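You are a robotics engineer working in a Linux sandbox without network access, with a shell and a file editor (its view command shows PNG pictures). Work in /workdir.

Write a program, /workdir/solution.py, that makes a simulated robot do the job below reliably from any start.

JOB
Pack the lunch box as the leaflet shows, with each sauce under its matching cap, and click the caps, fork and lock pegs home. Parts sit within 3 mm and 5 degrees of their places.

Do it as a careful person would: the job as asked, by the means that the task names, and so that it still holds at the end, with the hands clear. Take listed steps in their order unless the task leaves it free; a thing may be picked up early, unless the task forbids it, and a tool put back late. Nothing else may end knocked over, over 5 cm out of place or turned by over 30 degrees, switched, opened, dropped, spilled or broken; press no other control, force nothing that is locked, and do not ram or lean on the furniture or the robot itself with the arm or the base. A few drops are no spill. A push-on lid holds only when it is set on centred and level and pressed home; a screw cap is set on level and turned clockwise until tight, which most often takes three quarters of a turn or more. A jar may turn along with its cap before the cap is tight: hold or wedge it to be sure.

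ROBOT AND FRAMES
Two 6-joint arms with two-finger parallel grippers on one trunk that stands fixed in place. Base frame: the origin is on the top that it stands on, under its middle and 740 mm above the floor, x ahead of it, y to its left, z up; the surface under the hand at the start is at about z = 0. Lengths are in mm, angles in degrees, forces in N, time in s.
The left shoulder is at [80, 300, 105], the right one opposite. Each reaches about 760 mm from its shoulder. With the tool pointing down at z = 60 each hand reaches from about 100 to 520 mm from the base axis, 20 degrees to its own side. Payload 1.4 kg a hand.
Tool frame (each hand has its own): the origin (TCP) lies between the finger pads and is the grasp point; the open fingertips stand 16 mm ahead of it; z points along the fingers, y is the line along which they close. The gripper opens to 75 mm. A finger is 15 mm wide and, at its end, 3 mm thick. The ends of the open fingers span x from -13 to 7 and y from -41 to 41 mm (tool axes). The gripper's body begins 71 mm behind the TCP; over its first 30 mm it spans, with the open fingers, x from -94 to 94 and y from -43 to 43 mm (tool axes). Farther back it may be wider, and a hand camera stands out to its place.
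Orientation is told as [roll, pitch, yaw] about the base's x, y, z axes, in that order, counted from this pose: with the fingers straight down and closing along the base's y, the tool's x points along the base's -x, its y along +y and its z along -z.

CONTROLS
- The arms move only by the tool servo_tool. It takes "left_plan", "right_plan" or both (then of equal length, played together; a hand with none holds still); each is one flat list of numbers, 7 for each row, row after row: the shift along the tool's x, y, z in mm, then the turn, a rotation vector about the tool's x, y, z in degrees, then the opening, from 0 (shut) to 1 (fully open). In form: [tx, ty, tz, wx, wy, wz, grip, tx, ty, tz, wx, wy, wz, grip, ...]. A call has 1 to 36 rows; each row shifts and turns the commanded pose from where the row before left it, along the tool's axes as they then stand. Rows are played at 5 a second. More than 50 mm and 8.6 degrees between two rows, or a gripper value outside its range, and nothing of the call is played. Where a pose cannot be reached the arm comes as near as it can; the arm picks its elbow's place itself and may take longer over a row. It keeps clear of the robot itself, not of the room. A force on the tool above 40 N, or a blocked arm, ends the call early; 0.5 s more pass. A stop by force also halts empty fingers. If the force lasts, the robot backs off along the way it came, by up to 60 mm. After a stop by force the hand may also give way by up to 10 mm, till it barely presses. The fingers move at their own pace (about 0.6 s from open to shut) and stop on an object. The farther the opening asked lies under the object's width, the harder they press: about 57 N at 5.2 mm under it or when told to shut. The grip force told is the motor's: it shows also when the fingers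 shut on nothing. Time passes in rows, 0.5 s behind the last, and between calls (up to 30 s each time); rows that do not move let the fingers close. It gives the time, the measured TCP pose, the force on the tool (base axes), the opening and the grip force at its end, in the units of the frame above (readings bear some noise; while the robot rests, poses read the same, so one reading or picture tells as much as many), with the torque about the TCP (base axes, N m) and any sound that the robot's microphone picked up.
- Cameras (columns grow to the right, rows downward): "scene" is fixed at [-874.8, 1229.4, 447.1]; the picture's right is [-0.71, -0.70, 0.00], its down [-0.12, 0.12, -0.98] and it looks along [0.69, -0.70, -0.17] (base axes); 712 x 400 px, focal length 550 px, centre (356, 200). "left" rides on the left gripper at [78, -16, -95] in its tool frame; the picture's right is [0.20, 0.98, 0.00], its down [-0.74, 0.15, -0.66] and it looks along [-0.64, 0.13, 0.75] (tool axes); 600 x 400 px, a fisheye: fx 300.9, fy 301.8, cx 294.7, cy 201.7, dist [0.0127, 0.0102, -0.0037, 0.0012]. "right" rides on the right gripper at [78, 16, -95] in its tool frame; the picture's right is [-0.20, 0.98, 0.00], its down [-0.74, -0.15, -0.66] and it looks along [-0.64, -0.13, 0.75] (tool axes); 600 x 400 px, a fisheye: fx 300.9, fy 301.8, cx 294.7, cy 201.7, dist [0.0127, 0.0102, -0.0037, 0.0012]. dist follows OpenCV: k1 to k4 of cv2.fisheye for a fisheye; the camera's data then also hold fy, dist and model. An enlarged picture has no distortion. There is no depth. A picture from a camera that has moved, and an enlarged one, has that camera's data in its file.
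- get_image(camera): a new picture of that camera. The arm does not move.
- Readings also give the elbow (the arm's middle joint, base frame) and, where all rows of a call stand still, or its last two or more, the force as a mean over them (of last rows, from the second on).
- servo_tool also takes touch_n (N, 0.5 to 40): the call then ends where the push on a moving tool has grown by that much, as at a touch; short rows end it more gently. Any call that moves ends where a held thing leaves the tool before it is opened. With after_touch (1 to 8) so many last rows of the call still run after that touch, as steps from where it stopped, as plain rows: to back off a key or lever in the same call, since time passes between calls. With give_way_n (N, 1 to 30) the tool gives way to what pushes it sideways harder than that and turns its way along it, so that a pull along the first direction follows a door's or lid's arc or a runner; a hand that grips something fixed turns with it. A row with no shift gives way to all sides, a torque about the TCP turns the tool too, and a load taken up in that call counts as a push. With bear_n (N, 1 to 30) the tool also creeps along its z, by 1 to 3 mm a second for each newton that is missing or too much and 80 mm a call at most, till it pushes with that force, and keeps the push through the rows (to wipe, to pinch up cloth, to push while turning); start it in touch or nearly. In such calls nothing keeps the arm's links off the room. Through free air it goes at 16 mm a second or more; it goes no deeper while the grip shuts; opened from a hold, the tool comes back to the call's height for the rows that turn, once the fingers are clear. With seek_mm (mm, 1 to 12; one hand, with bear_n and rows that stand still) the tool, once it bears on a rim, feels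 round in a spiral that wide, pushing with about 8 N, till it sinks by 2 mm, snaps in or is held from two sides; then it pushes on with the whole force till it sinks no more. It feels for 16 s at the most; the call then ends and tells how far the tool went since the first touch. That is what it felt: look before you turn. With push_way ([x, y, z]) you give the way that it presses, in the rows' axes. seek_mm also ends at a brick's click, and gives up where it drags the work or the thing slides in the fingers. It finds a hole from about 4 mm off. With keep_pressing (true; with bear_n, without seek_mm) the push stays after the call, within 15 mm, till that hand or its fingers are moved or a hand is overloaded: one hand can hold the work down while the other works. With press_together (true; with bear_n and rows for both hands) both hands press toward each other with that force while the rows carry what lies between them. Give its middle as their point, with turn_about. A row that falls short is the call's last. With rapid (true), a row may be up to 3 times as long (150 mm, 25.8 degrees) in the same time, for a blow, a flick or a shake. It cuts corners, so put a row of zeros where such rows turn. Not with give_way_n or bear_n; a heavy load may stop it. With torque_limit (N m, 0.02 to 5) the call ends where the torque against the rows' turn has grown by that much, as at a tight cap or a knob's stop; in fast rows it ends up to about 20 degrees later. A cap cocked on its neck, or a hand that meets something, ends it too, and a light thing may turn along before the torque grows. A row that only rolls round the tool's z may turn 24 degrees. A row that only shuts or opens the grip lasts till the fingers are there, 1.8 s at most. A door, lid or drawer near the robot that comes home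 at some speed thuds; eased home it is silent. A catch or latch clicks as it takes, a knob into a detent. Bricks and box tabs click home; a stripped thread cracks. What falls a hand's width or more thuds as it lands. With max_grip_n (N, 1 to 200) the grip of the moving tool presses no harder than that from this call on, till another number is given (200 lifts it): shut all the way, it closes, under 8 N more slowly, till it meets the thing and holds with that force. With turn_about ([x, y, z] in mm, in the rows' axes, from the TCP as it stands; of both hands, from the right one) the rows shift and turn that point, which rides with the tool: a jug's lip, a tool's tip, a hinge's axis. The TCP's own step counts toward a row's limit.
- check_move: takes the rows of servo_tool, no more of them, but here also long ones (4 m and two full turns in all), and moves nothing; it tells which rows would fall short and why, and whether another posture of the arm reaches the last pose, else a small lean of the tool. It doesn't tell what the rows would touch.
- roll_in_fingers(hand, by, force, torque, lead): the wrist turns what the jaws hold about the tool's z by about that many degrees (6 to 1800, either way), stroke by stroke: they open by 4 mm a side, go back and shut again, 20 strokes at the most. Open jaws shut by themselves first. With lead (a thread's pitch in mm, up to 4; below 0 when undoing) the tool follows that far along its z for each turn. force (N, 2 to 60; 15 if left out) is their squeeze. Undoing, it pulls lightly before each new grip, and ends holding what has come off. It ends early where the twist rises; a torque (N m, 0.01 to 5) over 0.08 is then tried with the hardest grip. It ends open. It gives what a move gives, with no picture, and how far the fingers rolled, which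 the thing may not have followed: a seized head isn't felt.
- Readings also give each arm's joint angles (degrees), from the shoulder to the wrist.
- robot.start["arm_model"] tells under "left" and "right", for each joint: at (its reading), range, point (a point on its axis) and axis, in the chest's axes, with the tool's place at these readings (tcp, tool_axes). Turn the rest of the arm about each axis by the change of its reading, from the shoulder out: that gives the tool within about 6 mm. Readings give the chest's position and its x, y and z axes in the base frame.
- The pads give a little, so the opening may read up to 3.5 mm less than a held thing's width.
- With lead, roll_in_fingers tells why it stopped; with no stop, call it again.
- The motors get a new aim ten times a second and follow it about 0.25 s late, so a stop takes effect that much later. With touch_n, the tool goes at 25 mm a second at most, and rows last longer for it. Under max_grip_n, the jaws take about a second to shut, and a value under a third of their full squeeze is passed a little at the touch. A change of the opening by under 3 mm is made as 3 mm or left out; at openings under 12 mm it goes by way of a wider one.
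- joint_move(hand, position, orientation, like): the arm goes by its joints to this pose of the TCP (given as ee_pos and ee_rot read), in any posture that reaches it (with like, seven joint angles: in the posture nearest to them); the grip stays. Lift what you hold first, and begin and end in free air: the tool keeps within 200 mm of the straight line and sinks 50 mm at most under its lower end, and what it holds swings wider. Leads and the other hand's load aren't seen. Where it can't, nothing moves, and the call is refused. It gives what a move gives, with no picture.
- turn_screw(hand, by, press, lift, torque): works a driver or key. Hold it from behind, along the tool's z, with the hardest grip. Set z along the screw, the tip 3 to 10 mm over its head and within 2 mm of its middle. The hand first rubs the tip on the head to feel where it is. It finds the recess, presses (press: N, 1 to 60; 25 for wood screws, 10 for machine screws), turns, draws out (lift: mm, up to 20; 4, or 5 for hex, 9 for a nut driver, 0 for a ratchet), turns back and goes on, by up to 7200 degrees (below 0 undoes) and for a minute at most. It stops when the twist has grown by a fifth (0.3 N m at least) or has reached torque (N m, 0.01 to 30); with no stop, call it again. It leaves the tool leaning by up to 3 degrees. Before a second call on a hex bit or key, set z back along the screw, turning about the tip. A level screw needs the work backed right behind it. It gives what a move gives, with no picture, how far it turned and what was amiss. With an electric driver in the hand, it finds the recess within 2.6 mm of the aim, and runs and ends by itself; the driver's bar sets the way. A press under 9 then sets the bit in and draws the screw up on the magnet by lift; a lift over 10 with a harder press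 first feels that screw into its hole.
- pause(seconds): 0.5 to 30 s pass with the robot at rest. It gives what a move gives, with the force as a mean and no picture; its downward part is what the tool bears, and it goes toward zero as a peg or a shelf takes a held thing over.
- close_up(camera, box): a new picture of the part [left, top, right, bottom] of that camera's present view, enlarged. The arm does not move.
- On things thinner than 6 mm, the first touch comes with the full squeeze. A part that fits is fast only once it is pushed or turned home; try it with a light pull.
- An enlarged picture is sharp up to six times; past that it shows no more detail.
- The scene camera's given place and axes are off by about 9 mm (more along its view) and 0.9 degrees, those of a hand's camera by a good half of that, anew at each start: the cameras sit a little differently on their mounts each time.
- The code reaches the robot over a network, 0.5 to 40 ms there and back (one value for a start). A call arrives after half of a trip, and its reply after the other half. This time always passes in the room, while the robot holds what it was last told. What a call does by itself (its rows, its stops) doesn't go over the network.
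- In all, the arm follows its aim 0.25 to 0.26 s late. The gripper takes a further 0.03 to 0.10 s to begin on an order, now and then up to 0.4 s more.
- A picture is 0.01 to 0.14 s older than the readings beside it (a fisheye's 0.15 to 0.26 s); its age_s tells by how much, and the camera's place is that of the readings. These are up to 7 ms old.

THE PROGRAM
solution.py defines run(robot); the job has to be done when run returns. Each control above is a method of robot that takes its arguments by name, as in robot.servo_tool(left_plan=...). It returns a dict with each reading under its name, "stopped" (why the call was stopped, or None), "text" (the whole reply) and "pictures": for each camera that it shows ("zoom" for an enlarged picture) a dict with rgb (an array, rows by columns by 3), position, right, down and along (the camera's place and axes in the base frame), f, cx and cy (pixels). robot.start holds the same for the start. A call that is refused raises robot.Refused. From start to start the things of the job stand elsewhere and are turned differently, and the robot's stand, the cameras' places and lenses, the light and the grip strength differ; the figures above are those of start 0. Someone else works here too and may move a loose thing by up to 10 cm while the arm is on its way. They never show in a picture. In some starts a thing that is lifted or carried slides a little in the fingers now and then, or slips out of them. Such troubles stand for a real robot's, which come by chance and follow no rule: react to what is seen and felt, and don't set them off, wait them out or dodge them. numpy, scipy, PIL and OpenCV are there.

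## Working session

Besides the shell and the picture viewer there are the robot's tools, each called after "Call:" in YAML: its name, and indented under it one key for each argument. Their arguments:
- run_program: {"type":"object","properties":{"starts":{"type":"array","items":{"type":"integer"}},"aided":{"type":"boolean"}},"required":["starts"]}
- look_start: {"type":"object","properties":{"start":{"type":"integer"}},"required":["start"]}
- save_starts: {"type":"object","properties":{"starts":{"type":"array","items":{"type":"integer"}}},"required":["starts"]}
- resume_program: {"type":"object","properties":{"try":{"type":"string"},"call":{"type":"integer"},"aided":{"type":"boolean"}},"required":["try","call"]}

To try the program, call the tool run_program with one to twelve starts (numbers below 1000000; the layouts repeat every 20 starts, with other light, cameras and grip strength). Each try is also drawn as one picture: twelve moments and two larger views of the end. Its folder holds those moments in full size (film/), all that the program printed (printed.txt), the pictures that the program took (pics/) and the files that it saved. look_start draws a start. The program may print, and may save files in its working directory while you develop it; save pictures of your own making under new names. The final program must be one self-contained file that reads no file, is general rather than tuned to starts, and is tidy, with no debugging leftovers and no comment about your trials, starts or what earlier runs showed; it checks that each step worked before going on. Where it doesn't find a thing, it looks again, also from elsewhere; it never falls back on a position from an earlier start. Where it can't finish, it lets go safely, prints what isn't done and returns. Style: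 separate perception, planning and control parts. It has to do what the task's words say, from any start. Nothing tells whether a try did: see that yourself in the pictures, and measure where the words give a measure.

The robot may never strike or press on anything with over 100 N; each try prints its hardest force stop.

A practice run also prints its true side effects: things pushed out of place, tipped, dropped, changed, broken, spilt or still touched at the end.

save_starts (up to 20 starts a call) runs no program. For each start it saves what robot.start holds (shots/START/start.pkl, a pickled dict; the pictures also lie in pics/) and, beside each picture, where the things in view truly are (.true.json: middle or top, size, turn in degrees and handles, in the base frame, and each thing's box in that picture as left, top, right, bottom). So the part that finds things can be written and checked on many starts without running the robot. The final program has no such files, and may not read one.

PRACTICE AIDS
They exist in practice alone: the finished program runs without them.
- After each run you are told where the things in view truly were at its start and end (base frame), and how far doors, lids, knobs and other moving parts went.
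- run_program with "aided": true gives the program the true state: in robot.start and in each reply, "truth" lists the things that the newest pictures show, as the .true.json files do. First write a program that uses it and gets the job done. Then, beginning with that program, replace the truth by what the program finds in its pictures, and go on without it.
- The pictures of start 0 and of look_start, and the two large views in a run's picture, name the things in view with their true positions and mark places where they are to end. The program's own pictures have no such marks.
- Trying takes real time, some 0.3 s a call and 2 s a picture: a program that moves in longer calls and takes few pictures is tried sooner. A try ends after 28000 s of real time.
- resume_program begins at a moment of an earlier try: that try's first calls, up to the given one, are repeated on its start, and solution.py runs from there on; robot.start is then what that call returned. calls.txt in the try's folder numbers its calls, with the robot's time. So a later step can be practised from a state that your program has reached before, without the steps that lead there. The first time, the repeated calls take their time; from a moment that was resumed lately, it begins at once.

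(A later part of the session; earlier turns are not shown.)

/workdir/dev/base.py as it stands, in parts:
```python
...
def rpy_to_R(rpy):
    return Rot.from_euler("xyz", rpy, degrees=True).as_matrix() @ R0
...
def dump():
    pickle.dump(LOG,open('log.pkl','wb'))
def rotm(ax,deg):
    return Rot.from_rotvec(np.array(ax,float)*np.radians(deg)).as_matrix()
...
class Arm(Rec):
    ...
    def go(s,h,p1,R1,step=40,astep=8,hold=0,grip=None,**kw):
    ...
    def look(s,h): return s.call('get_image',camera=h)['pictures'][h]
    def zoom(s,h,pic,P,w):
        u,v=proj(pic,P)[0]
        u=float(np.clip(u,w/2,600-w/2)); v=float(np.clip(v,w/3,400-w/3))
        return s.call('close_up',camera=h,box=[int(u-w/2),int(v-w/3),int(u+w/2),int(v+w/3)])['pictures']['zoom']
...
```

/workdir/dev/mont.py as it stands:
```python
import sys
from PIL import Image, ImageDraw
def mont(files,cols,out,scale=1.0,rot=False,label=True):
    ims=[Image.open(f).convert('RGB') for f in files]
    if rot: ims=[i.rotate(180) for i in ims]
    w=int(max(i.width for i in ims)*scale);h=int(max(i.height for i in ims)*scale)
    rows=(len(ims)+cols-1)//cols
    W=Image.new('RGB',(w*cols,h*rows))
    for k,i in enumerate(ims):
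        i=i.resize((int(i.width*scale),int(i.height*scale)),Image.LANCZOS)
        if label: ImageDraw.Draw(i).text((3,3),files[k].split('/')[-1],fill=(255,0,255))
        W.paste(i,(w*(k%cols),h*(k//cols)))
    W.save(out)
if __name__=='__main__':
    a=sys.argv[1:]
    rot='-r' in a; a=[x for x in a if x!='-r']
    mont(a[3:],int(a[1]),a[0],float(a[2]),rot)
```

Call:
run_program:
  starts: [4]
  aided: true

```text
start 4: the program ran to its end; ended at 48 s after 64 calls; force stops 0; side effects: none; picture: runs/006_start4/film.png
truly, at the start (base frame, mm): lunch box middle [254.0, 19.0, 33.0], turned 108.0 degrees; ice pack middle [427.0, 372.0, 12.0], turned -89.0 degrees; rolled lettuce wrap middle [357.0, 371.0, 20.0], turned -89.0 degrees; long divider middle [297.0, 358.0, 30.0], turned -89.0 degrees; short divider middle [298.0, 223.0, 30.0], turned -89.0 degrees; ketchup pot middle [242.0, 353.0, 26.0], turned -89.0 degrees; mustard pot middle [243.0, 283.0, 26.0], turned -89.0 degrees; mayo pot middle [241.0, 423.0, 26.0], turned -89.0 degrees; mini shaker middle [241.0, 213.0, 29.0], turned -89.0 degrees; lunch box lid middle [345.0, -245.0, 20.0], turned -78.0 degrees; red pot cap middle [316.0, -400.0, 10.0], turned -78.0 degrees; yellow pot cap middle [449.0, -371.0, 10.0], turned -78.0 degrees; white pot cap middle [383.0, -385.0, 10.0], turned -78.0 degrees; lunch fork middle [222.0, -263.0, 17.0], turned -78.0 degrees; lock peg middle [428.0, 225.0, 19.0], turned -89.0 degrees; lock peg middle [363.0, 224.0, 19.0], turned -89.0 degrees
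truly, at the end (base frame, mm): lunch box middle [254.0, 19.0, 33.0], turned 108.0 degrees; ice pack middle [427.0, 372.0, 12.0], turned -89.0 degrees; rolled lettuce wrap middle [357.0, 371.0, 20.0], turned -89.0 degrees; long divider middle [297.0, 358.0, 30.0], turned -89.0 degrees; short divider middle [298.0, 223.0, 30.0], turned -89.0 degrees; ketchup pot middle [242.0, 353.0, 26.0], turned -89.0 degrees; mustard pot middle [243.0, 283.0, 26.0], turned -89.0 degrees; mayo pot middle [241.0, 423.0, 26.0], turned -89.0 degrees; mini shaker middle [241.0, 213.0, 29.0], turned -89.0 degrees; lunch box lid middle [345.0, -245.0, 20.0], turned -78.0 degrees; red pot cap middle [316.0, -400.0, 10.0], turned -78.0 degrees; yellow pot cap middle [449.0, -371.0, 10.0], turned -78.0 degrees; white pot cap middle [383.0, -385.0, 10.0], turned -78.0 degrees; lunch fork middle [222.0, -263.0, 17.0], turned -78.0 degrees; lock peg middle [428.0, 225.0, 19.0], turned -89.0 degrees; lock peg middle [363.0, 224.0, 19.0], turned -89.0 degrees
3] w 75.0 q [60.0, 24.4, 0.0, 71.2, 85.3, 89.9, -39.4] None
 left 8.7 [254.6, 18.6, 142.3] [-0.6, 0.2, -139.4] F [0.8, -0.6, -0.4] w 75.0 q [62.5, 17.9, 0.0, 79.9, 82.9, 90.0, -76.9] None
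 left 10.5 [254.5, 17.6, 142.8] [-0.8, -0.2, -164.7] F [0.6, 0.0, 0.2] w 75.0 q [62.6, 13.8, 0.0, 85.0, 82.0, 89.9, -102.1] None
 left 11.7 [251.7, 20.2, 142.9] [-0.5, -0.2, -176.5] F [-1.0, -0.6, -0.1] w 75.0 q [62.4, 10.8, 0.0, 88.6, 81.1, 90.0, -114.1] None
 left 13.6 [252.6, 19.1, 146.0] [0.3, 0.1, -145.5] F [0.1, 1.1, -0.1] w 75.0 q [63.0, 15.7, 0.0, 81.9, 82.1, 90.2, -82.5] None
 left 15.7 [197.7, -84.8, 144.2] [0.8, 0.2, -166.4] F [-0.2, 1.2, -0.5] w 75.0 q [76.6, 31.2, 0.0, 60.3, 87.7, 90.2, -89.8] None
 left 17.5 [163.2, 57.7, 140.5] [-0.2, 0.2, -166.3] F [0.7, -1.1, -0.7] w 75.0 q [76.7, -2.5, 0.0, 103.6, 79.1, 90.2, -89.7] None
 left 19.1 [261.4, -66.3, 146.3] [1.5, 0.5, -166.3] F [-1.3, 1.3, -2.5] w 75.0 q [67.3, 31.0, 0.0, 60.1, 87.3, 90.3, -99.0] None
 left 20.9 [226.3, 79.9, 142.3] [0.5, 0.4, -166.2] F [0.6, -0.8, 0.9] w 75.0 q [62.0, -2.7, 0.0, 103.4, 78.8, 90.3, -104.2] None
 left 22.1 [222.6, 65.7, 141.3] [0.7, 0.6, -177.6] F [-0.3, -0.4, -0.5] w 75.0 q [63.5, -2.5, 0.0, 103.4, 78.2, 90.3, -114.1] None
 left 23.6 [126.1, 78.6, 139.9] [1.1, 0.5, 178.5] F [0.9, -0.9, 0.5] w 75.0 q [84.5, -12.1, 0.0, 112.1, 78.8, 90.3, -97.1] None
 left 28.8 [222.3, 63.3, 142.1] [-0.5, -1.0, -21.9] F [-1.1, 1.3, -0.7] w 75.0 q [51.3, 10.5, 0.0, 89.0, 79.4, 90.1, 29.4] None
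 right 30.4 [329.1, -251.2, 141.2] [0.3, 0.4, 0.2] F [1.3, 0.1, 0.8] w 75.0 q [8.7, 10.2, 0.0, 89.8, 80.3, 89.6, 8.5] None
 right 32.0 [232.3, -262.1, 141.7] [0.4, -0.2, 0.2] F [1.0, 0.6, 0.3] w 75.0 q [9.7, -11.6, 0.0, 111.2, 80.2, 89.6, 9.5] None
 right 34.0 [338.6, -377.9, 142.1] [0.0, -0.2, -0.1] F [-0.6, 0.9, 0.1] w 75.0 q [-13.6, 13.0, 0.0, 86.1, 80.6, 89.9, -13.6] None
 right 37.1 [303.3, -250.3, 139.5] [0.4, 0.0, 79.5] F [0.3, -0.1, 0.8] w 75.0 q [20.2, -0.6, 0.0, 101.9, 79.0, 89.8, -59.3] None
 right 42.3 [302.3, -248.8, 140.4] [0.0, 0.0, -79.4] F [0.9, 1.2, 0.8] w 75.0 q [1.8, -4.7, 0.0, 105.6, 79.1, 90.0, 81.2] None
 right 44.1 [301.9, -248.8, 140.1] [-0.1, 0.0, -79.5] F [0.3, 0.2, 0.5] w 38.1 q [1.8, -4.7, 0.0, 105.7, 79.1, 90.0, 81.3] None
 right 45.8 [301.2, -248.9, 140.2] [-0.2, 0.0, -79.5] F [0.2, 0.1, -0.7] w 18.9 q [1.8, -4.7, 0.0, 105.7, 79.2, 90.0, 81.3] None
 right 47.6 [301.2, -249.5, 140.0] [-0.2, 0.0, -79.6] F [0.9, -0.6, 0.0] w 0.0 q [1.7, -4.7, 0.0, 105.7, 79.2, 90.0, 81.3] None
```

```bash
cd /workdir; python3 dev/mont.py pics/m.png 3 1 $(ls runs/006_start4/pics/*_zoom.png | head -9)
```

```text
(no output)
```

View /workdir/pics/m.png

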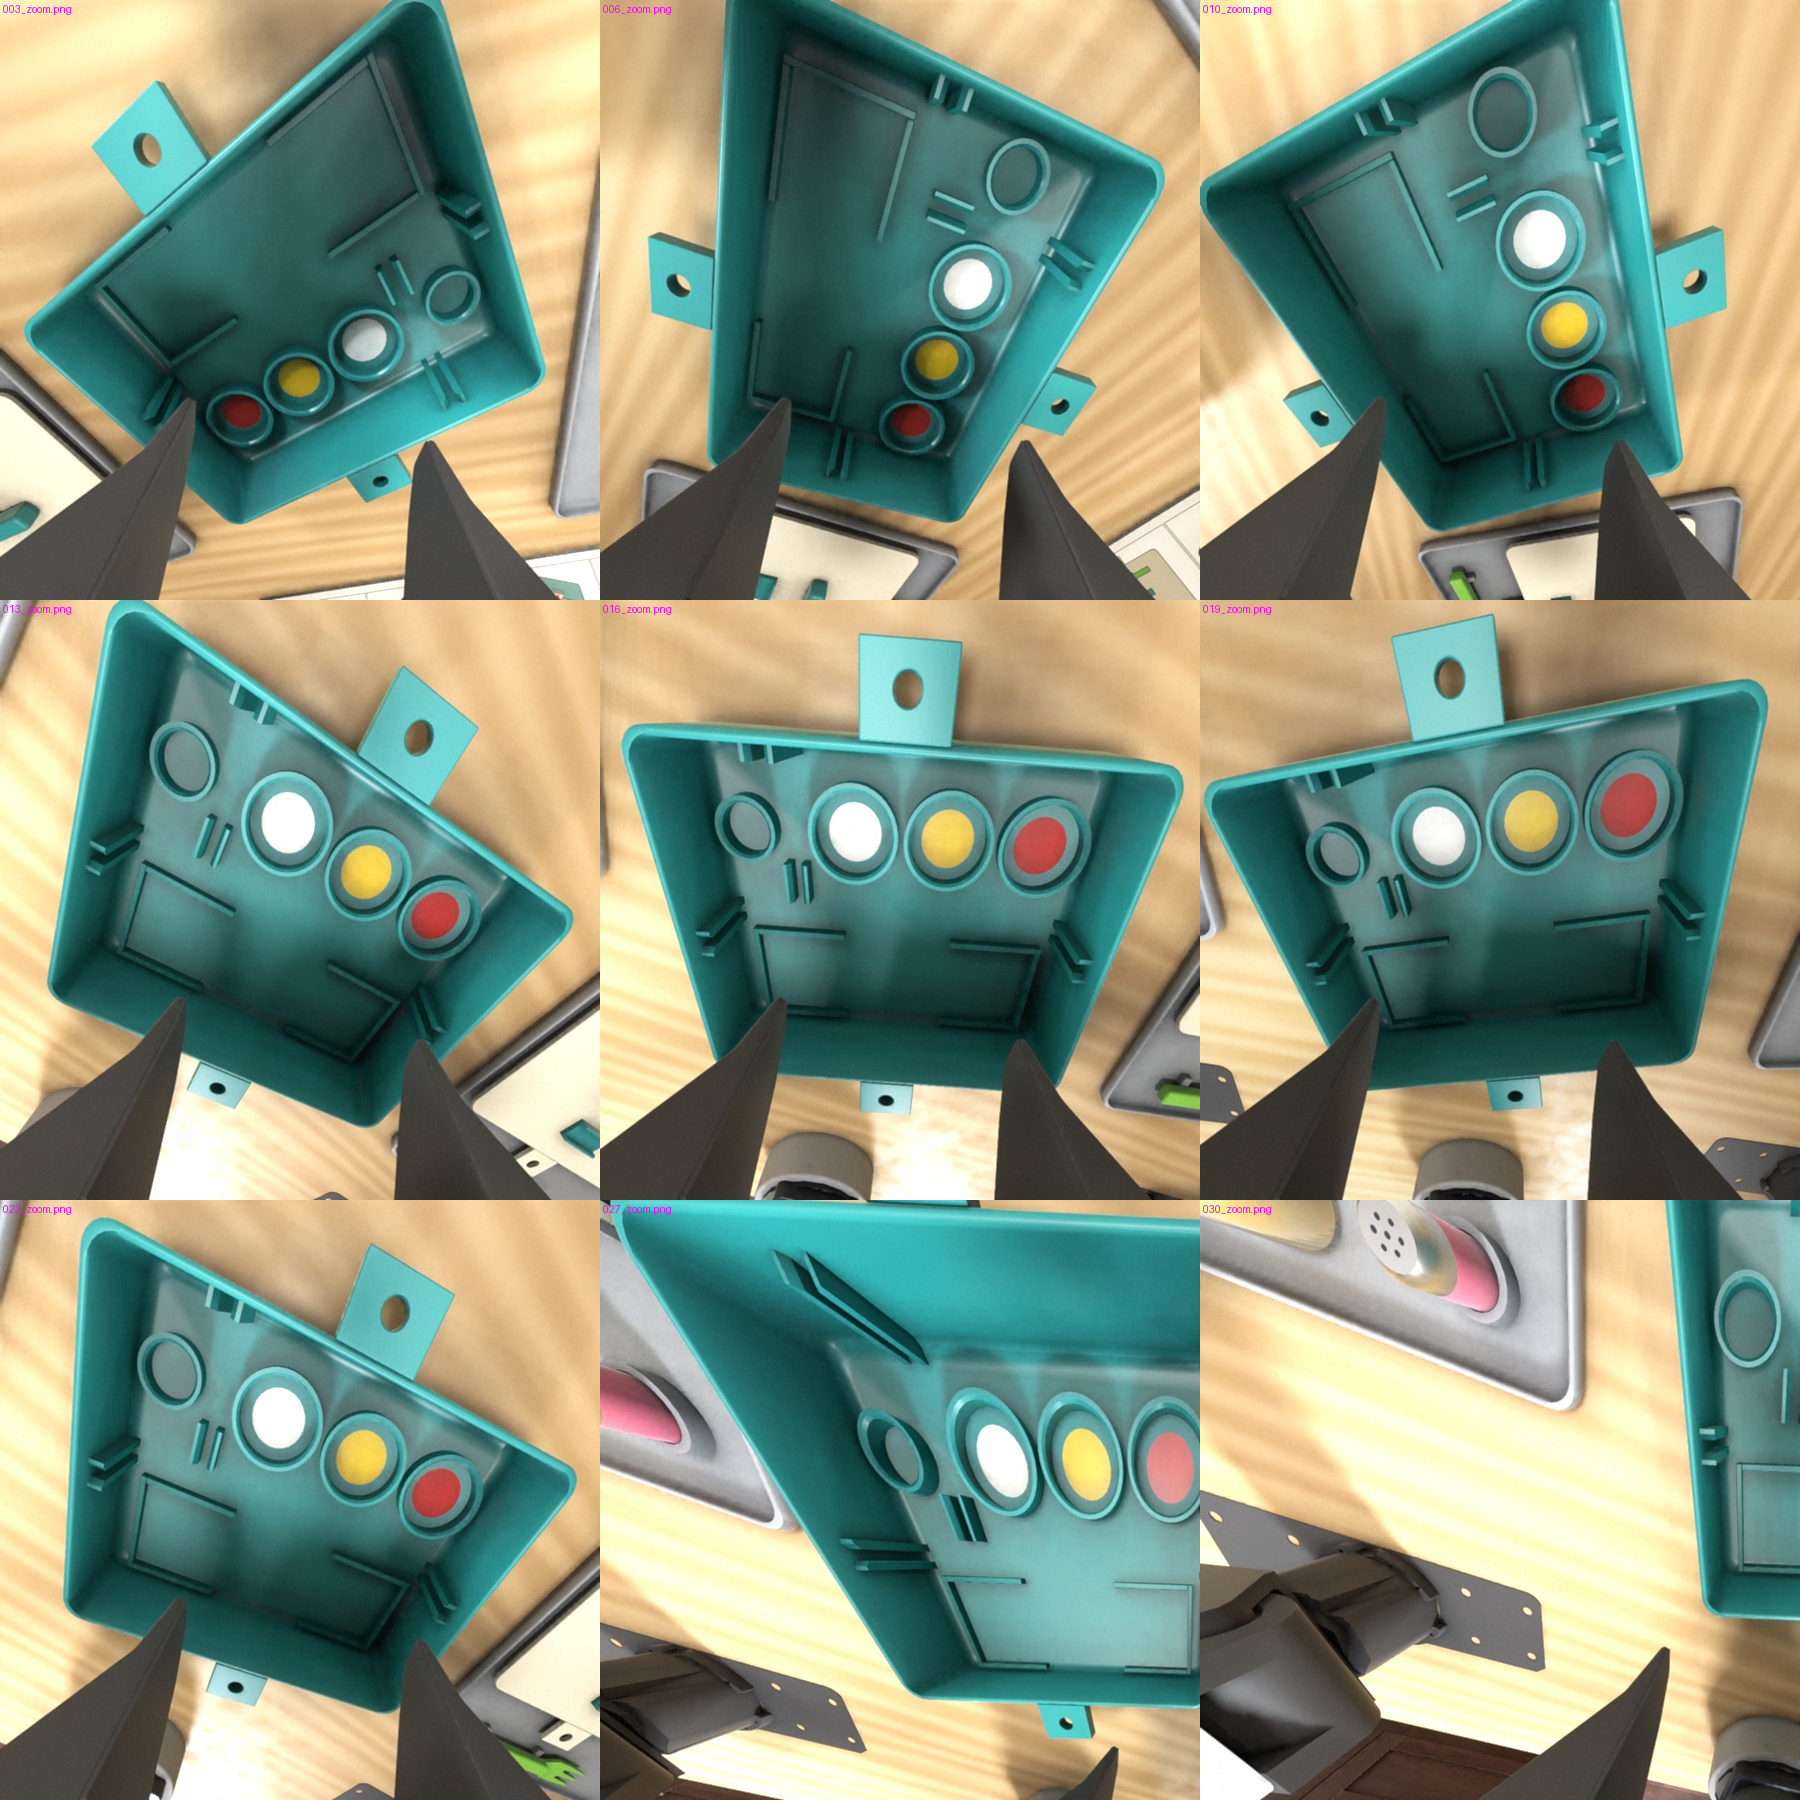

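```bash
cd /workdir; python3 - <<'EOF'
import pickle
L=pickle.load(open('runs/006_start4/log.pkl','rb'))
for n,k,r in L:
    if r.get('stopped'): print(n,r['stopped']); 
for n,k,r in L[15:18]:
    if n=='servo_tool': print(r['text'][:400])
EOF
cat dev/base.py > solution.py; cat >> solution.py <<'EOF'
def run(robot):
    s=Arm(robot)
    h='left'
    for P,yaw in (([360,380,140],0),([360,230,140],0),([270,400,140],0),([270,260,140],0),([330,380,140],-80),([300,230,140],-80),([330,330,140],0),([300,330,140],80),([300,200,140],50)):
        s.go(h,P,[0,0,yaw],hold=2)
        p=s.look(h)
        s.zoom(h,p,np.array(P)*[1,1,0]+rotm([0,0,1],yaw)@[10,0,20],260)
    s.go(h,[254,19,145],[0,0,20],hold=2); p=s.look(h); s.zoom(h,p,[254,19,30],330)
    s.go(h,[284,39,125],[0,0,50],hold=2); p=s.look(h); s.zoom(h,p,[254,19,30],330)
    dump()
EOF
```

```text
time_s: 11.7
left_ee_pos: [251.7, 20.2, 142.9]
left_ee_rot: [-0.5, -0.2, -176.5]
left_force: [-1.0, -0.6, -0.1]
left_wrist_torque: [-0.02, 0.01, 0.12]
left_width: 75.0
left_finger_force: 0.0
left_joint angles: [62.4, 10.8, 0.0, 88.6, 81.1, 90.0, -114.1]
left_elbow: [92.1, 238.1, 363.9]
left hand out of reach, approached as far as the arm can: row 3 (row 3: joint 6 at its end (1 is at the shoulder)
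```

Call:
run_program:
  starts: [4]
  aided: true

```text
start 4: the program ran to its end; ended at 24 s after 33 calls; force stops 0; side effects: none; picture: runs/007_start4/film.png
truly, at the start (base frame, mm): lunch box middle [254.0, 19.0, 33.0], turned 108.0 degrees; ice pack middle [427.0, 372.0, 12.0], turned -89.0 degrees; rolled lettuce wrap middle [357.0, 371.0, 20.0], turned -89.0 degrees; long divider middle [297.0, 358.0, 30.0], turned -89.0 degrees; short divider middle [298.0, 223.0, 30.0], turned -89.0 degrees; ketchup pot middle [242.0, 353.0, 26.0], turned -89.0 degrees; mustard pot middle [243.0, 283.0, 26.0], turned -89.0 degrees; mayo pot middle [241.0, 423.0, 26.0], turned -89.0 degrees; mini shaker middle [241.0, 213.0, 29.0], turned -89.0 degrees; lunch box lid middle [345.0, -245.0, 20.0], turned -78.0 degrees; red pot cap middle [316.0, -400.0, 10.0], turned -78.0 degrees; yellow pot cap middle [449.0, -371.0, 10.0], turned -78.0 degrees; white pot cap middle [383.0, -385.0, 10.0], turned -78.0 degrees; lunch fork middle [222.0, -263.0, 17.0], turned -78.0 degrees; lock peg middle [428.0, 225.0, 19.0], turned -89.0 degrees; lock peg middle [363.0, 224.0, 19.0], turned -89.0 degrees
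truly, at the end (base frame, mm): lunch box middle [254.0, 19.0, 33.0], turned 108.0 degrees; ice pack middle [427.0, 372.0, 12.0], turned -89.0 degrees; rolled lettuce wrap middle [357.0, 371.0, 20.0], turned -89.0 degrees; long divider middle [297.0, 358.0, 30.0], turned -89.0 degrees; short divider middle [298.0, 223.0, 30.0], turned -89.0 degrees; ketchup pot middle [242.0, 353.0, 26.0], turned -89.0 degrees; mustard pot middle [243.0, 283.0, 26.0], turned -89.0 degrees; mayo pot middle [241.0, 423.0, 26.0], turned -89.0 degrees; mini shaker middle [241.0, 213.0, 29.0], turned -89.0 degrees; lunch box lid middle [345.0, -245.0, 20.0], turned -78.0 degrees; red pot cap middle [316.0, -400.0, 10.0], turned -78.0 degrees; yellow pot cap middle [449.0, -371.0, 10.0], turned -78.0 degrees; white pot cap middle [383.0, -385.0, 10.0], turned -78.0 degrees; lunch fork middle [222.0, -263.0, 17.0], turned -78.0 degrees; lock peg middle [428.0, 225.0, 19.0], turned -89.0 degrees; lock peg middle [363.0, 224.0, 19.0], turned -89.0 degrees
```

```bash
cd /workdir; python3 dev/mont.py pics/m.png 3 1 -r $(ls runs/007_start4/pics/*_zoom.png | head -9); python3 dev/mont.py pics/m2.png 3 1 -r $(ls runs/006_start4/pics/*_zoom.png | tail -5) $(ls runs/006_start4/pics/*_right.png | tail -4)
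```

```text
(no output)
```

View /workdir/pics/m.png

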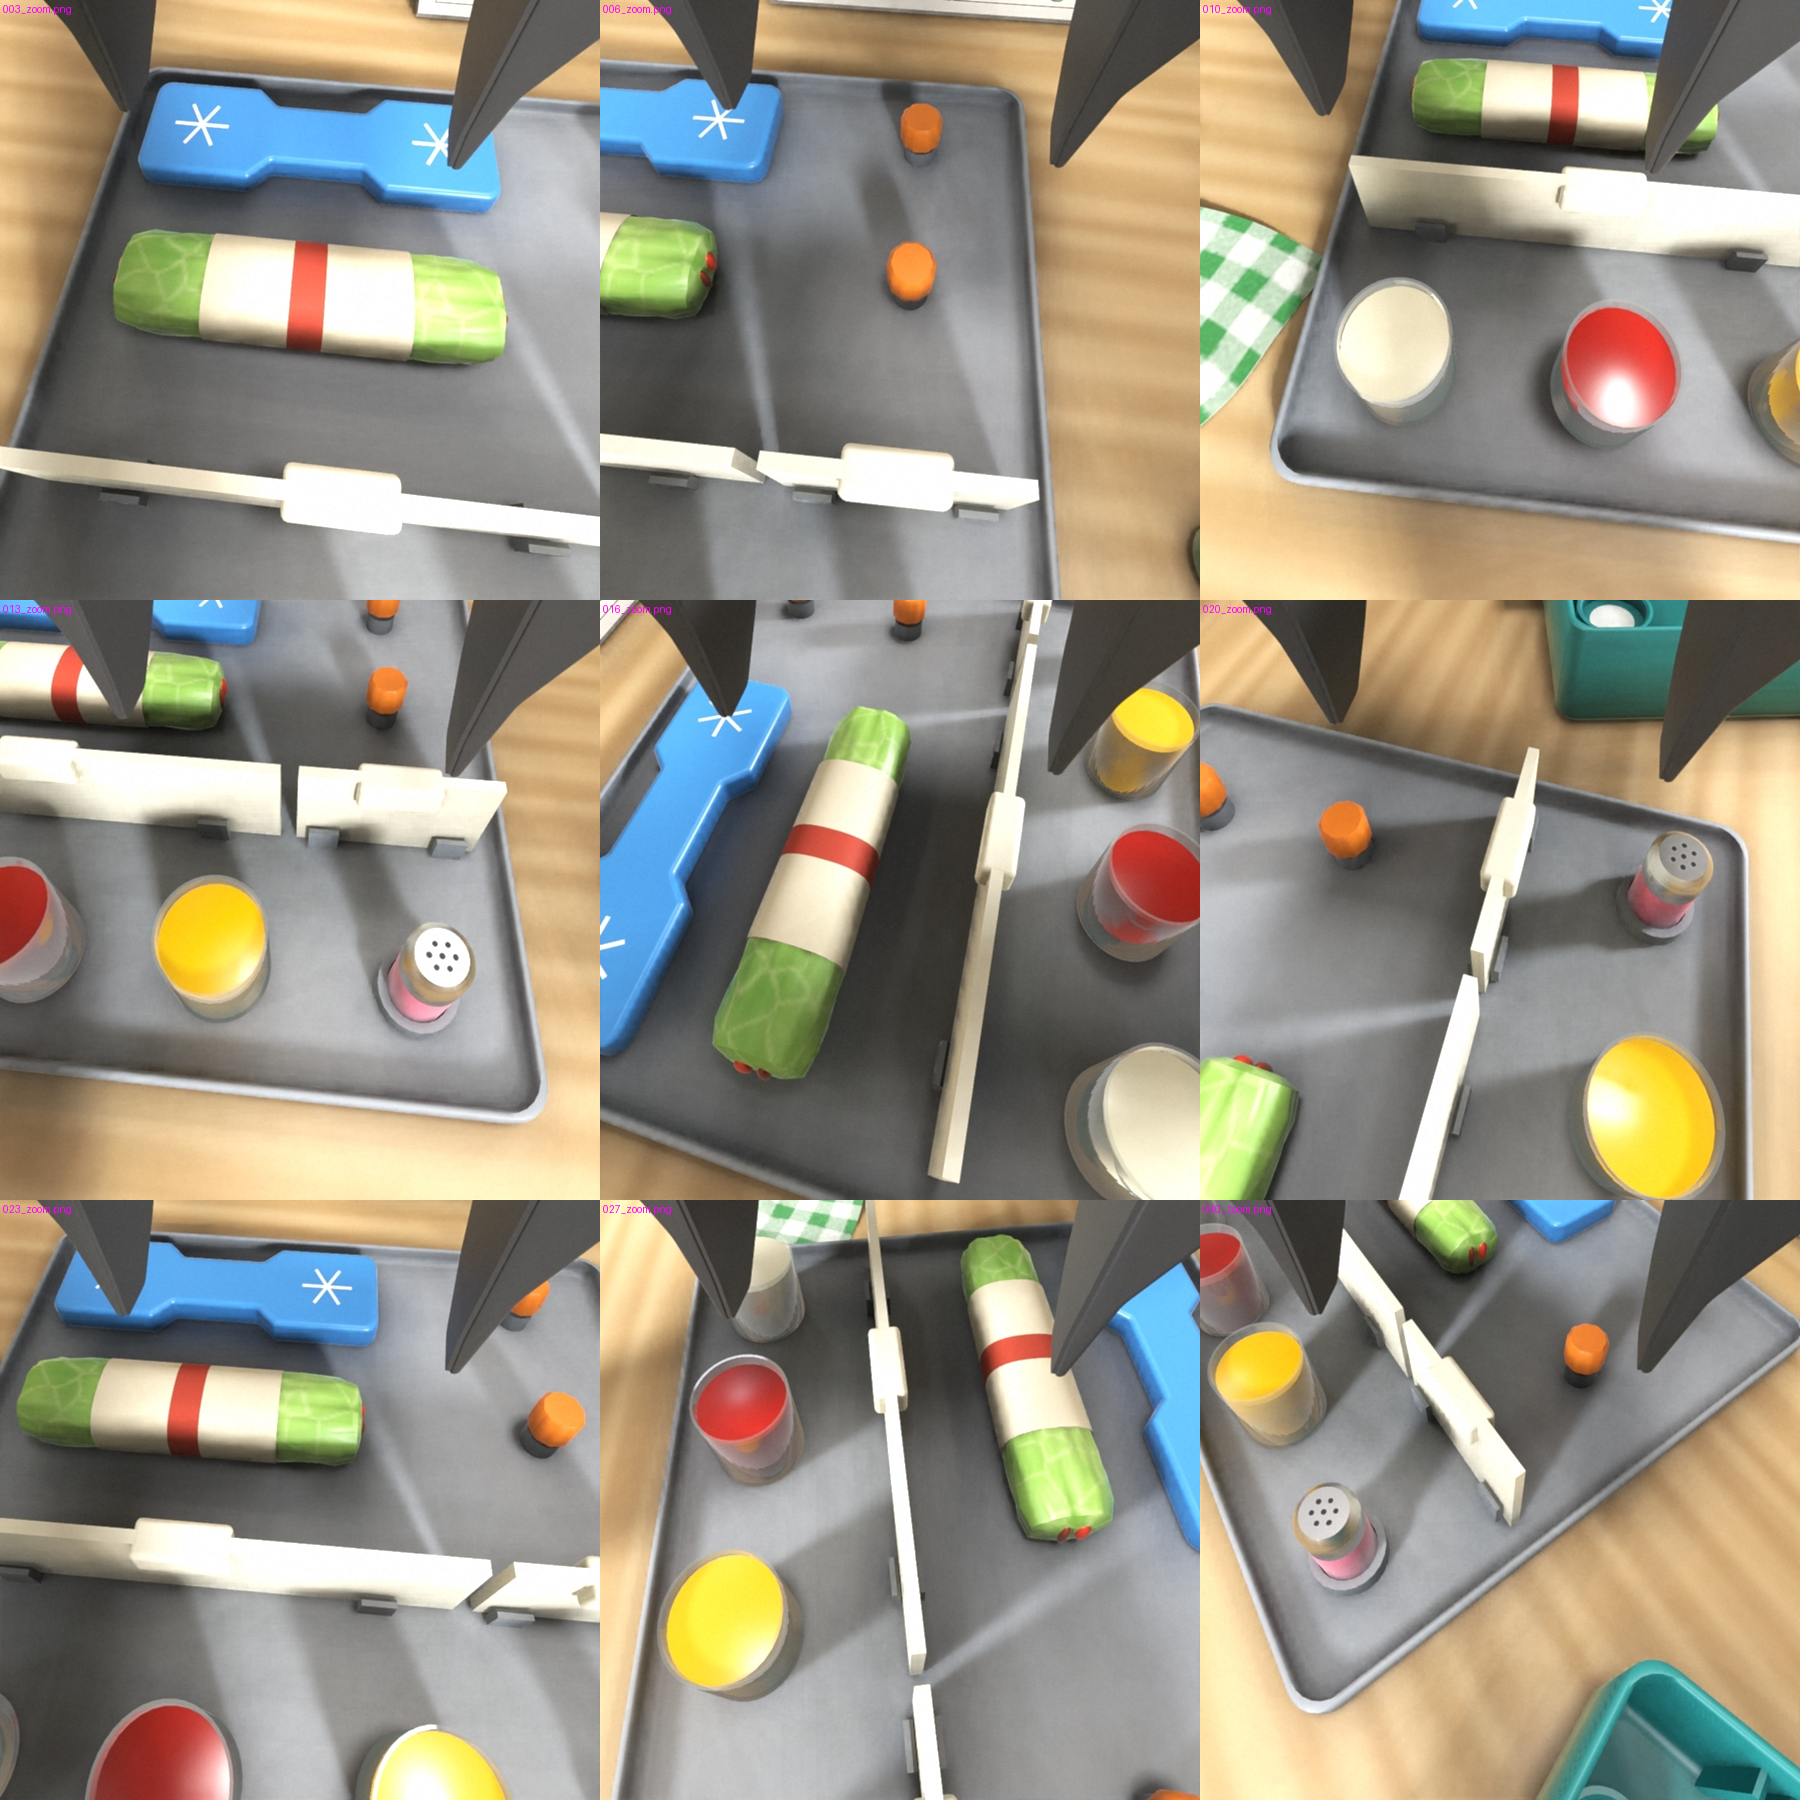

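View /workdir/pics/m2.png

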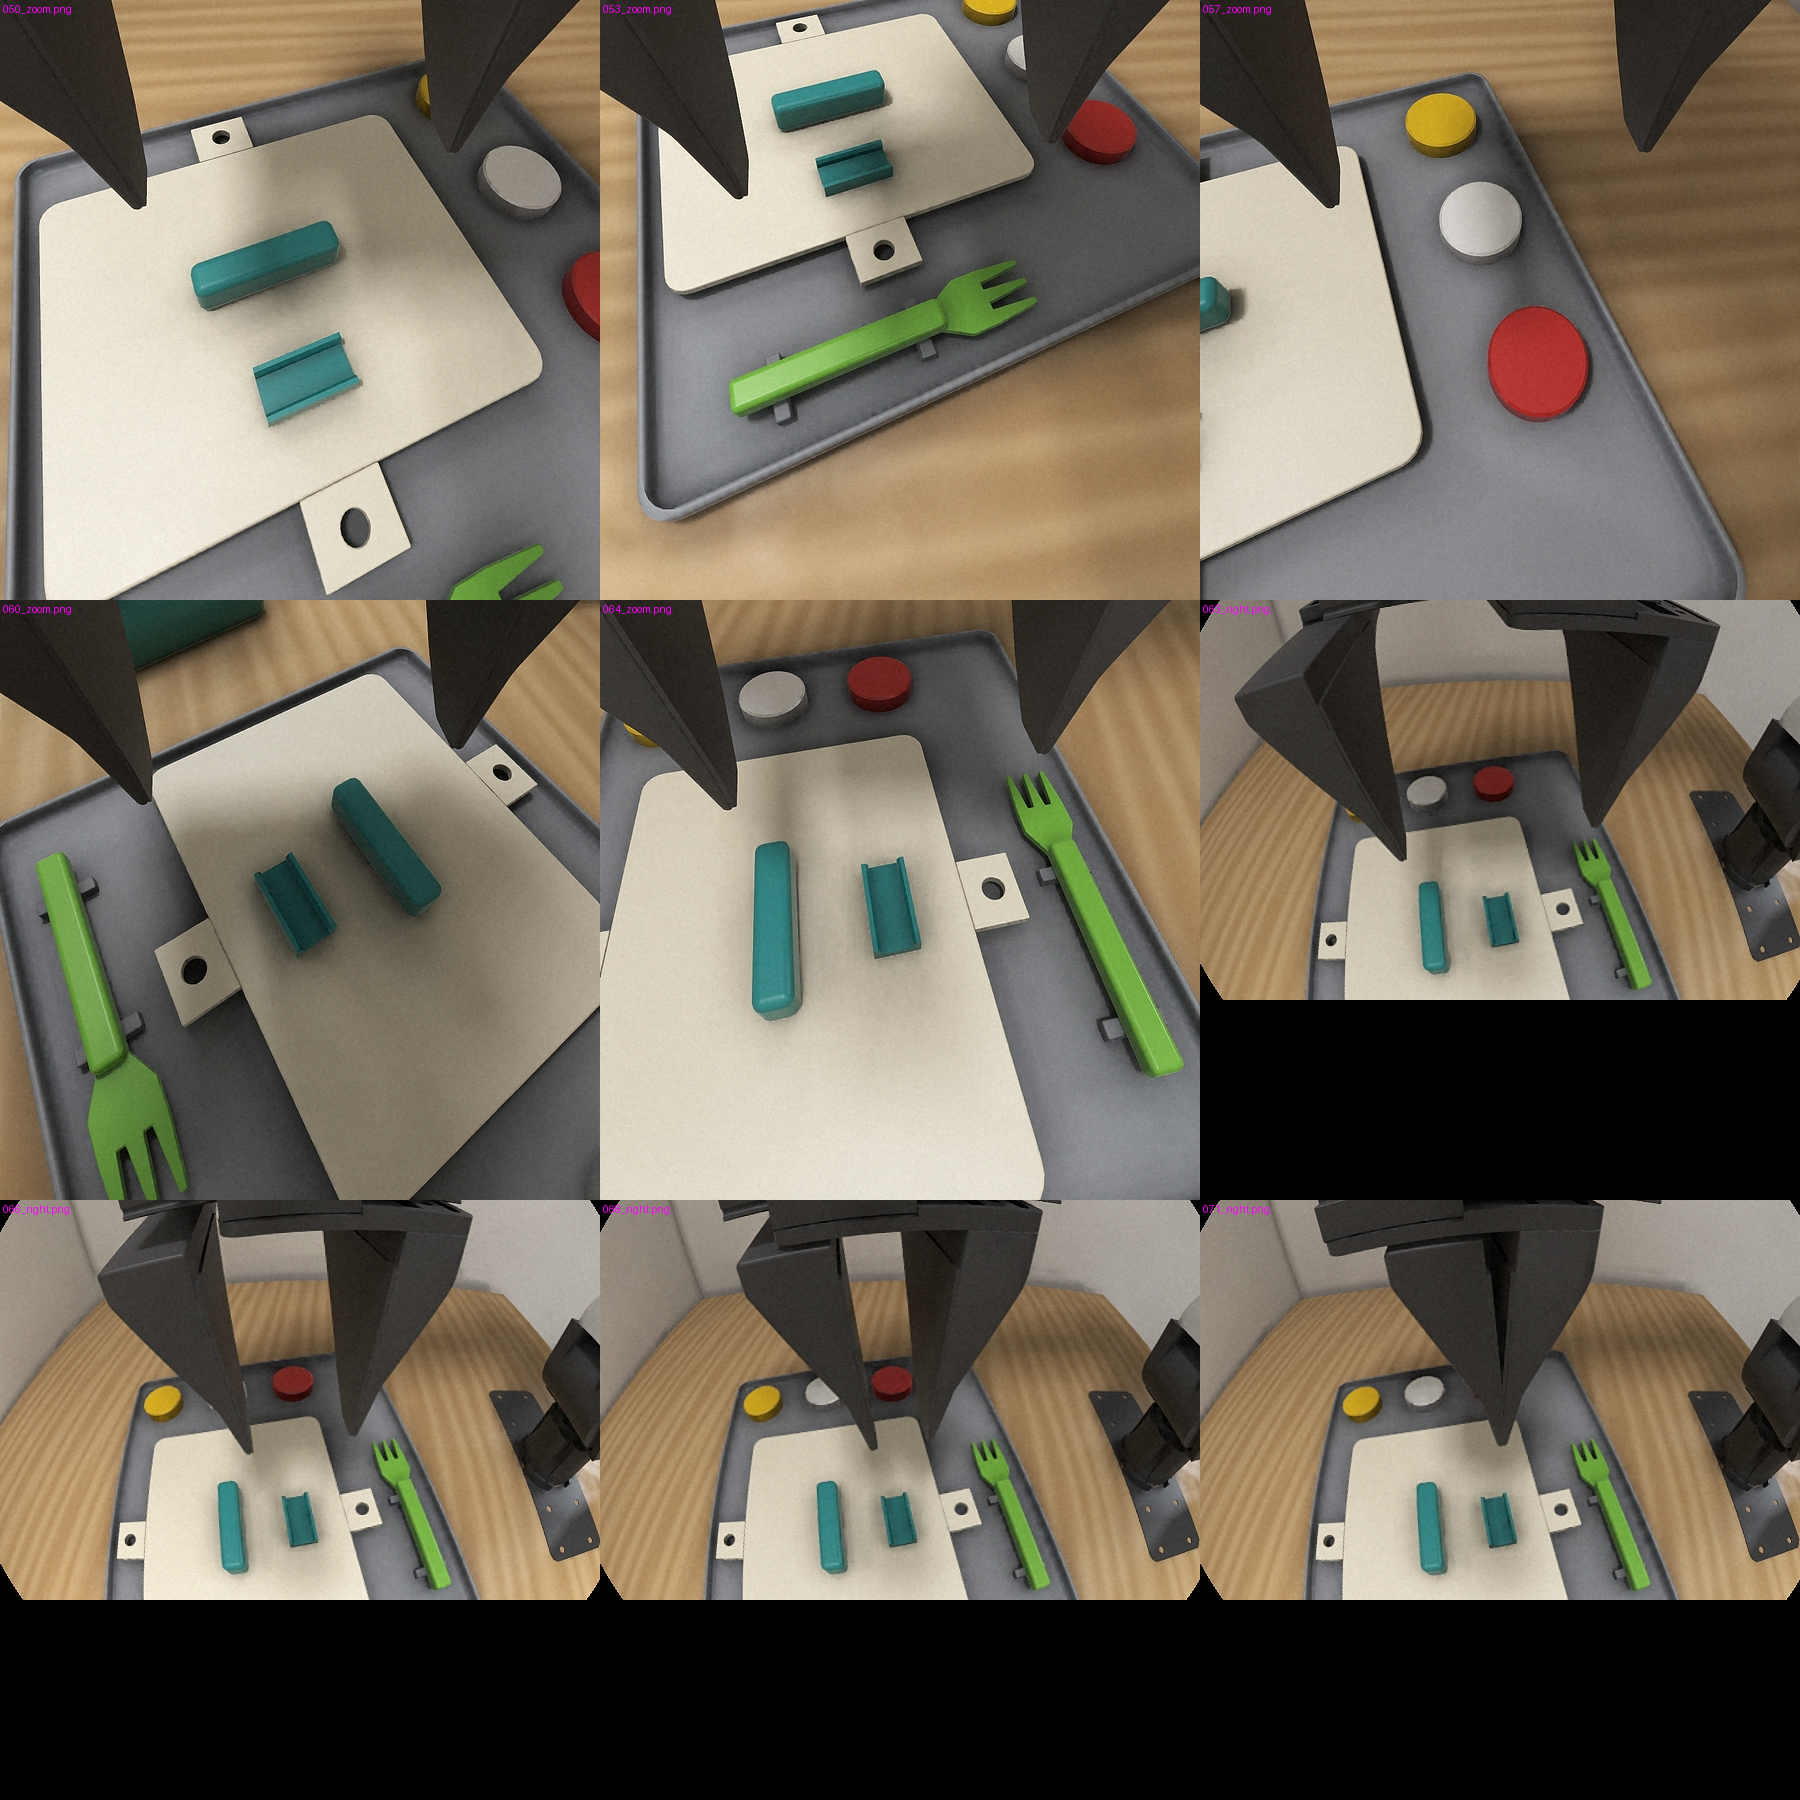

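```bash
cd /workdir; python3 - <<'EOF'
import sys; sys.path.insert(0,'dev')
from base import *
for s in range(0,20,2):
    d=pickle.load(open(f'shots/{s}/start.pkl','rb'))
    for h in ('left','right'):
        p=d['pictures'][h]; R=rpy_to_R(d[h+'_ee_rot'])
        print(s,h,np.round(R.T@(p['position']-d[h+'_ee_pos']),1),np.round(R.T@p['along'],3),np.round(R.T@p['right'],3),p['f'],p['fy'],p['cx'],p['cy'],p['dist'],p['rgb'].shape)
EOF
python3 dev/mont.py pics/m.png 5 0.62 -r $(for s in 0 1 2 3 5 6 7 8 9 10 11 12 13 14 15 16 17 18 19; do echo shots/$s/pics/000_left.png; done) $(for s in 0 1 2 3 5 6 7 8 9 10 11; do echo shots/$s/pics/000_right.png; done)
```

```text
0 left [ 78.  -16.8 -94.1] [-0.643  0.133  0.754] [ 0.201  0.98  -0.002] 300.9 301.8 294.7 201.7 [ 0.0127  0.0102 -0.0037  0.0012] (400, 600, 3)
0 right [ 77.5  16.  -95.2] [-0.644 -0.133  0.754] [-0.204  0.979 -0.001] 300.9 301.8 294.7 201.7 [ 0.0127  0.0102 -0.0037  0.0012] (400, 600, 3)
2 left [ 77.9 -15.4 -94.3] [-0.644  0.132  0.754] [0.201 0.98  0.001] 300.9 301.8 294.7 201.7 [ 0.0127  0.0102 -0.0037  0.0012] (400, 600, 3)
2 right [ 78.8  16.2 -95.4] [-0.643 -0.135  0.754] [-0.204  0.979  0.001] 300.9 301.8 294.7 201.7 [ 0.0127  0.0102 -0.0037  0.0012] (400, 600, 3)
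4 left [ 77.8 -15.9 -94.1] [-0.644  0.134  0.753] [0.203 0.979 0.   ] 300.9 301.8 294.7 201.7 [ 0.0127  0.0102 -0.0037  0.0012] (400, 600, 3)
4 right [ 78.5  16.1 -95.5] [-0.644 -0.133  0.754] [-0.202  0.979  0.   ] 300.9 301.8 294.7 201.7 [ 0.0127  0.0102 -0.0037  0.0012] (400, 600, 3)
6 left [ 77.5 -15.9 -94.1] [-0.642  0.133  0.755] [0.204 0.979 0.001] 300.9 301.8 294.7 201.7 [ 0.0127  0.0102 -0.0037  0.0012] (400, 600, 3)
6 right [ 78.1  16.7 -95.3] [-0.643 -0.134  0.754] [-0.202  0.979  0.002] 300.9 301.8 294.7 201.7 [ 0.0127  0.0102 -0.0037  0.0012] (400, 600, 3)
8 left [ 77.7 -15.3 -94. ] [-0.644  0.132  0.754] [0.201 0.98  0.001] 300.9 301.8 294.7 201.7 [ 0.0127  0.0102 -0.0037  0.0012] (400, 600, 3)
8 right [ 78.2  16.2 -95.5] [-0.643 -0.134  0.754] [-0.204  0.979  0.001] 300.9 301.8 294.7 201.7 [ 0.0127  0.0102 -0.0037  0.0012] (400, 600, 3)
10 left [ 77.6 -16.6 -93.9] [-0.643  0.133  0.755] [ 0.201  0.98  -0.   ] 300.9 301.8 294.7 201.7 [ 0.0127  0.0102 -0.0037  0.0012] (400, 600, 3)
10 right [ 77.6  16.1 -95.5] [-0.643 -0.132  0.754] [-0.203  0.979 -0.001] 300.9 301.8 294.7 201.7 [ 0.0127  0.0102 -0.0037  0.0012] (400, 600, 3)
12 left [ 77.5 -16.1 -94.3] [-0.643  0.135  0.754] [ 0.203  0.979 -0.002] 300.9 301.8 294.7 201.7 [ 0.0127  0.0102 -0.0037  0.0012] (400, 600, 3)
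12 right [ 77.9  16.2 -95.3] [-0.643 -0.131  0.754] [-0.203  0.979 -0.002] 300.9 301.8 294.7 201.7 [ 0.0127  0.0102 -0.0037  0.0012] (400, 600, 3)
14 left [ 78.2 -16.5 -94.2] [-0.644  0.134  0.753] [0.204 0.979 0.   ] 300.9 301.8 294.7 201.7 [ 0.0127  0.0102 -0.0037  0.0012] (400, 600, 3)
14 right [ 77.5  16.  -95.2] [-0.644 -0.134  0.753] [-0.204  0.979  0.001] 300.9 301.8 294.7 201.7 [ 0.0127  0.0102 -0.0037  0.0012] (400, 600, 3)
16 left [ 77.5 -16.  -94. ] [-0.642  0.133  0.755] [ 0.201  0.98  -0.001] 300.9 301.8 294.7 201.7 [ 0.0127  0.0102 -0.0037  0.0012] (400, 600, 3)
16 right [ 78.2  16.2 -95.5] [-0.642 -0.132  0.755] [-0.203  0.979 -0.001] 300.9 301.8 294.7 201.7 [ 0.0127  0.0102 -0.0037  0.0012] (400, 600, 3)
18 left [ 77.4 -16.6 -94.3] [-0.643  0.134  0.754] [ 0.203  0.979 -0.001] 300.9 301.8 294.7 201.7 [ 0.0127  0.0102 -0.0037  0.0012] (400, 600, 3)
18 right [ 77.6  16.6 -95.4] [-0.643 -0.133  0.754] [-0.202  0.979 -0.   ] 300.9 301.8 294.7 201.7 [ 0.0127  0.0102 -0.0037  0.0012] (400, 600, 3)
```

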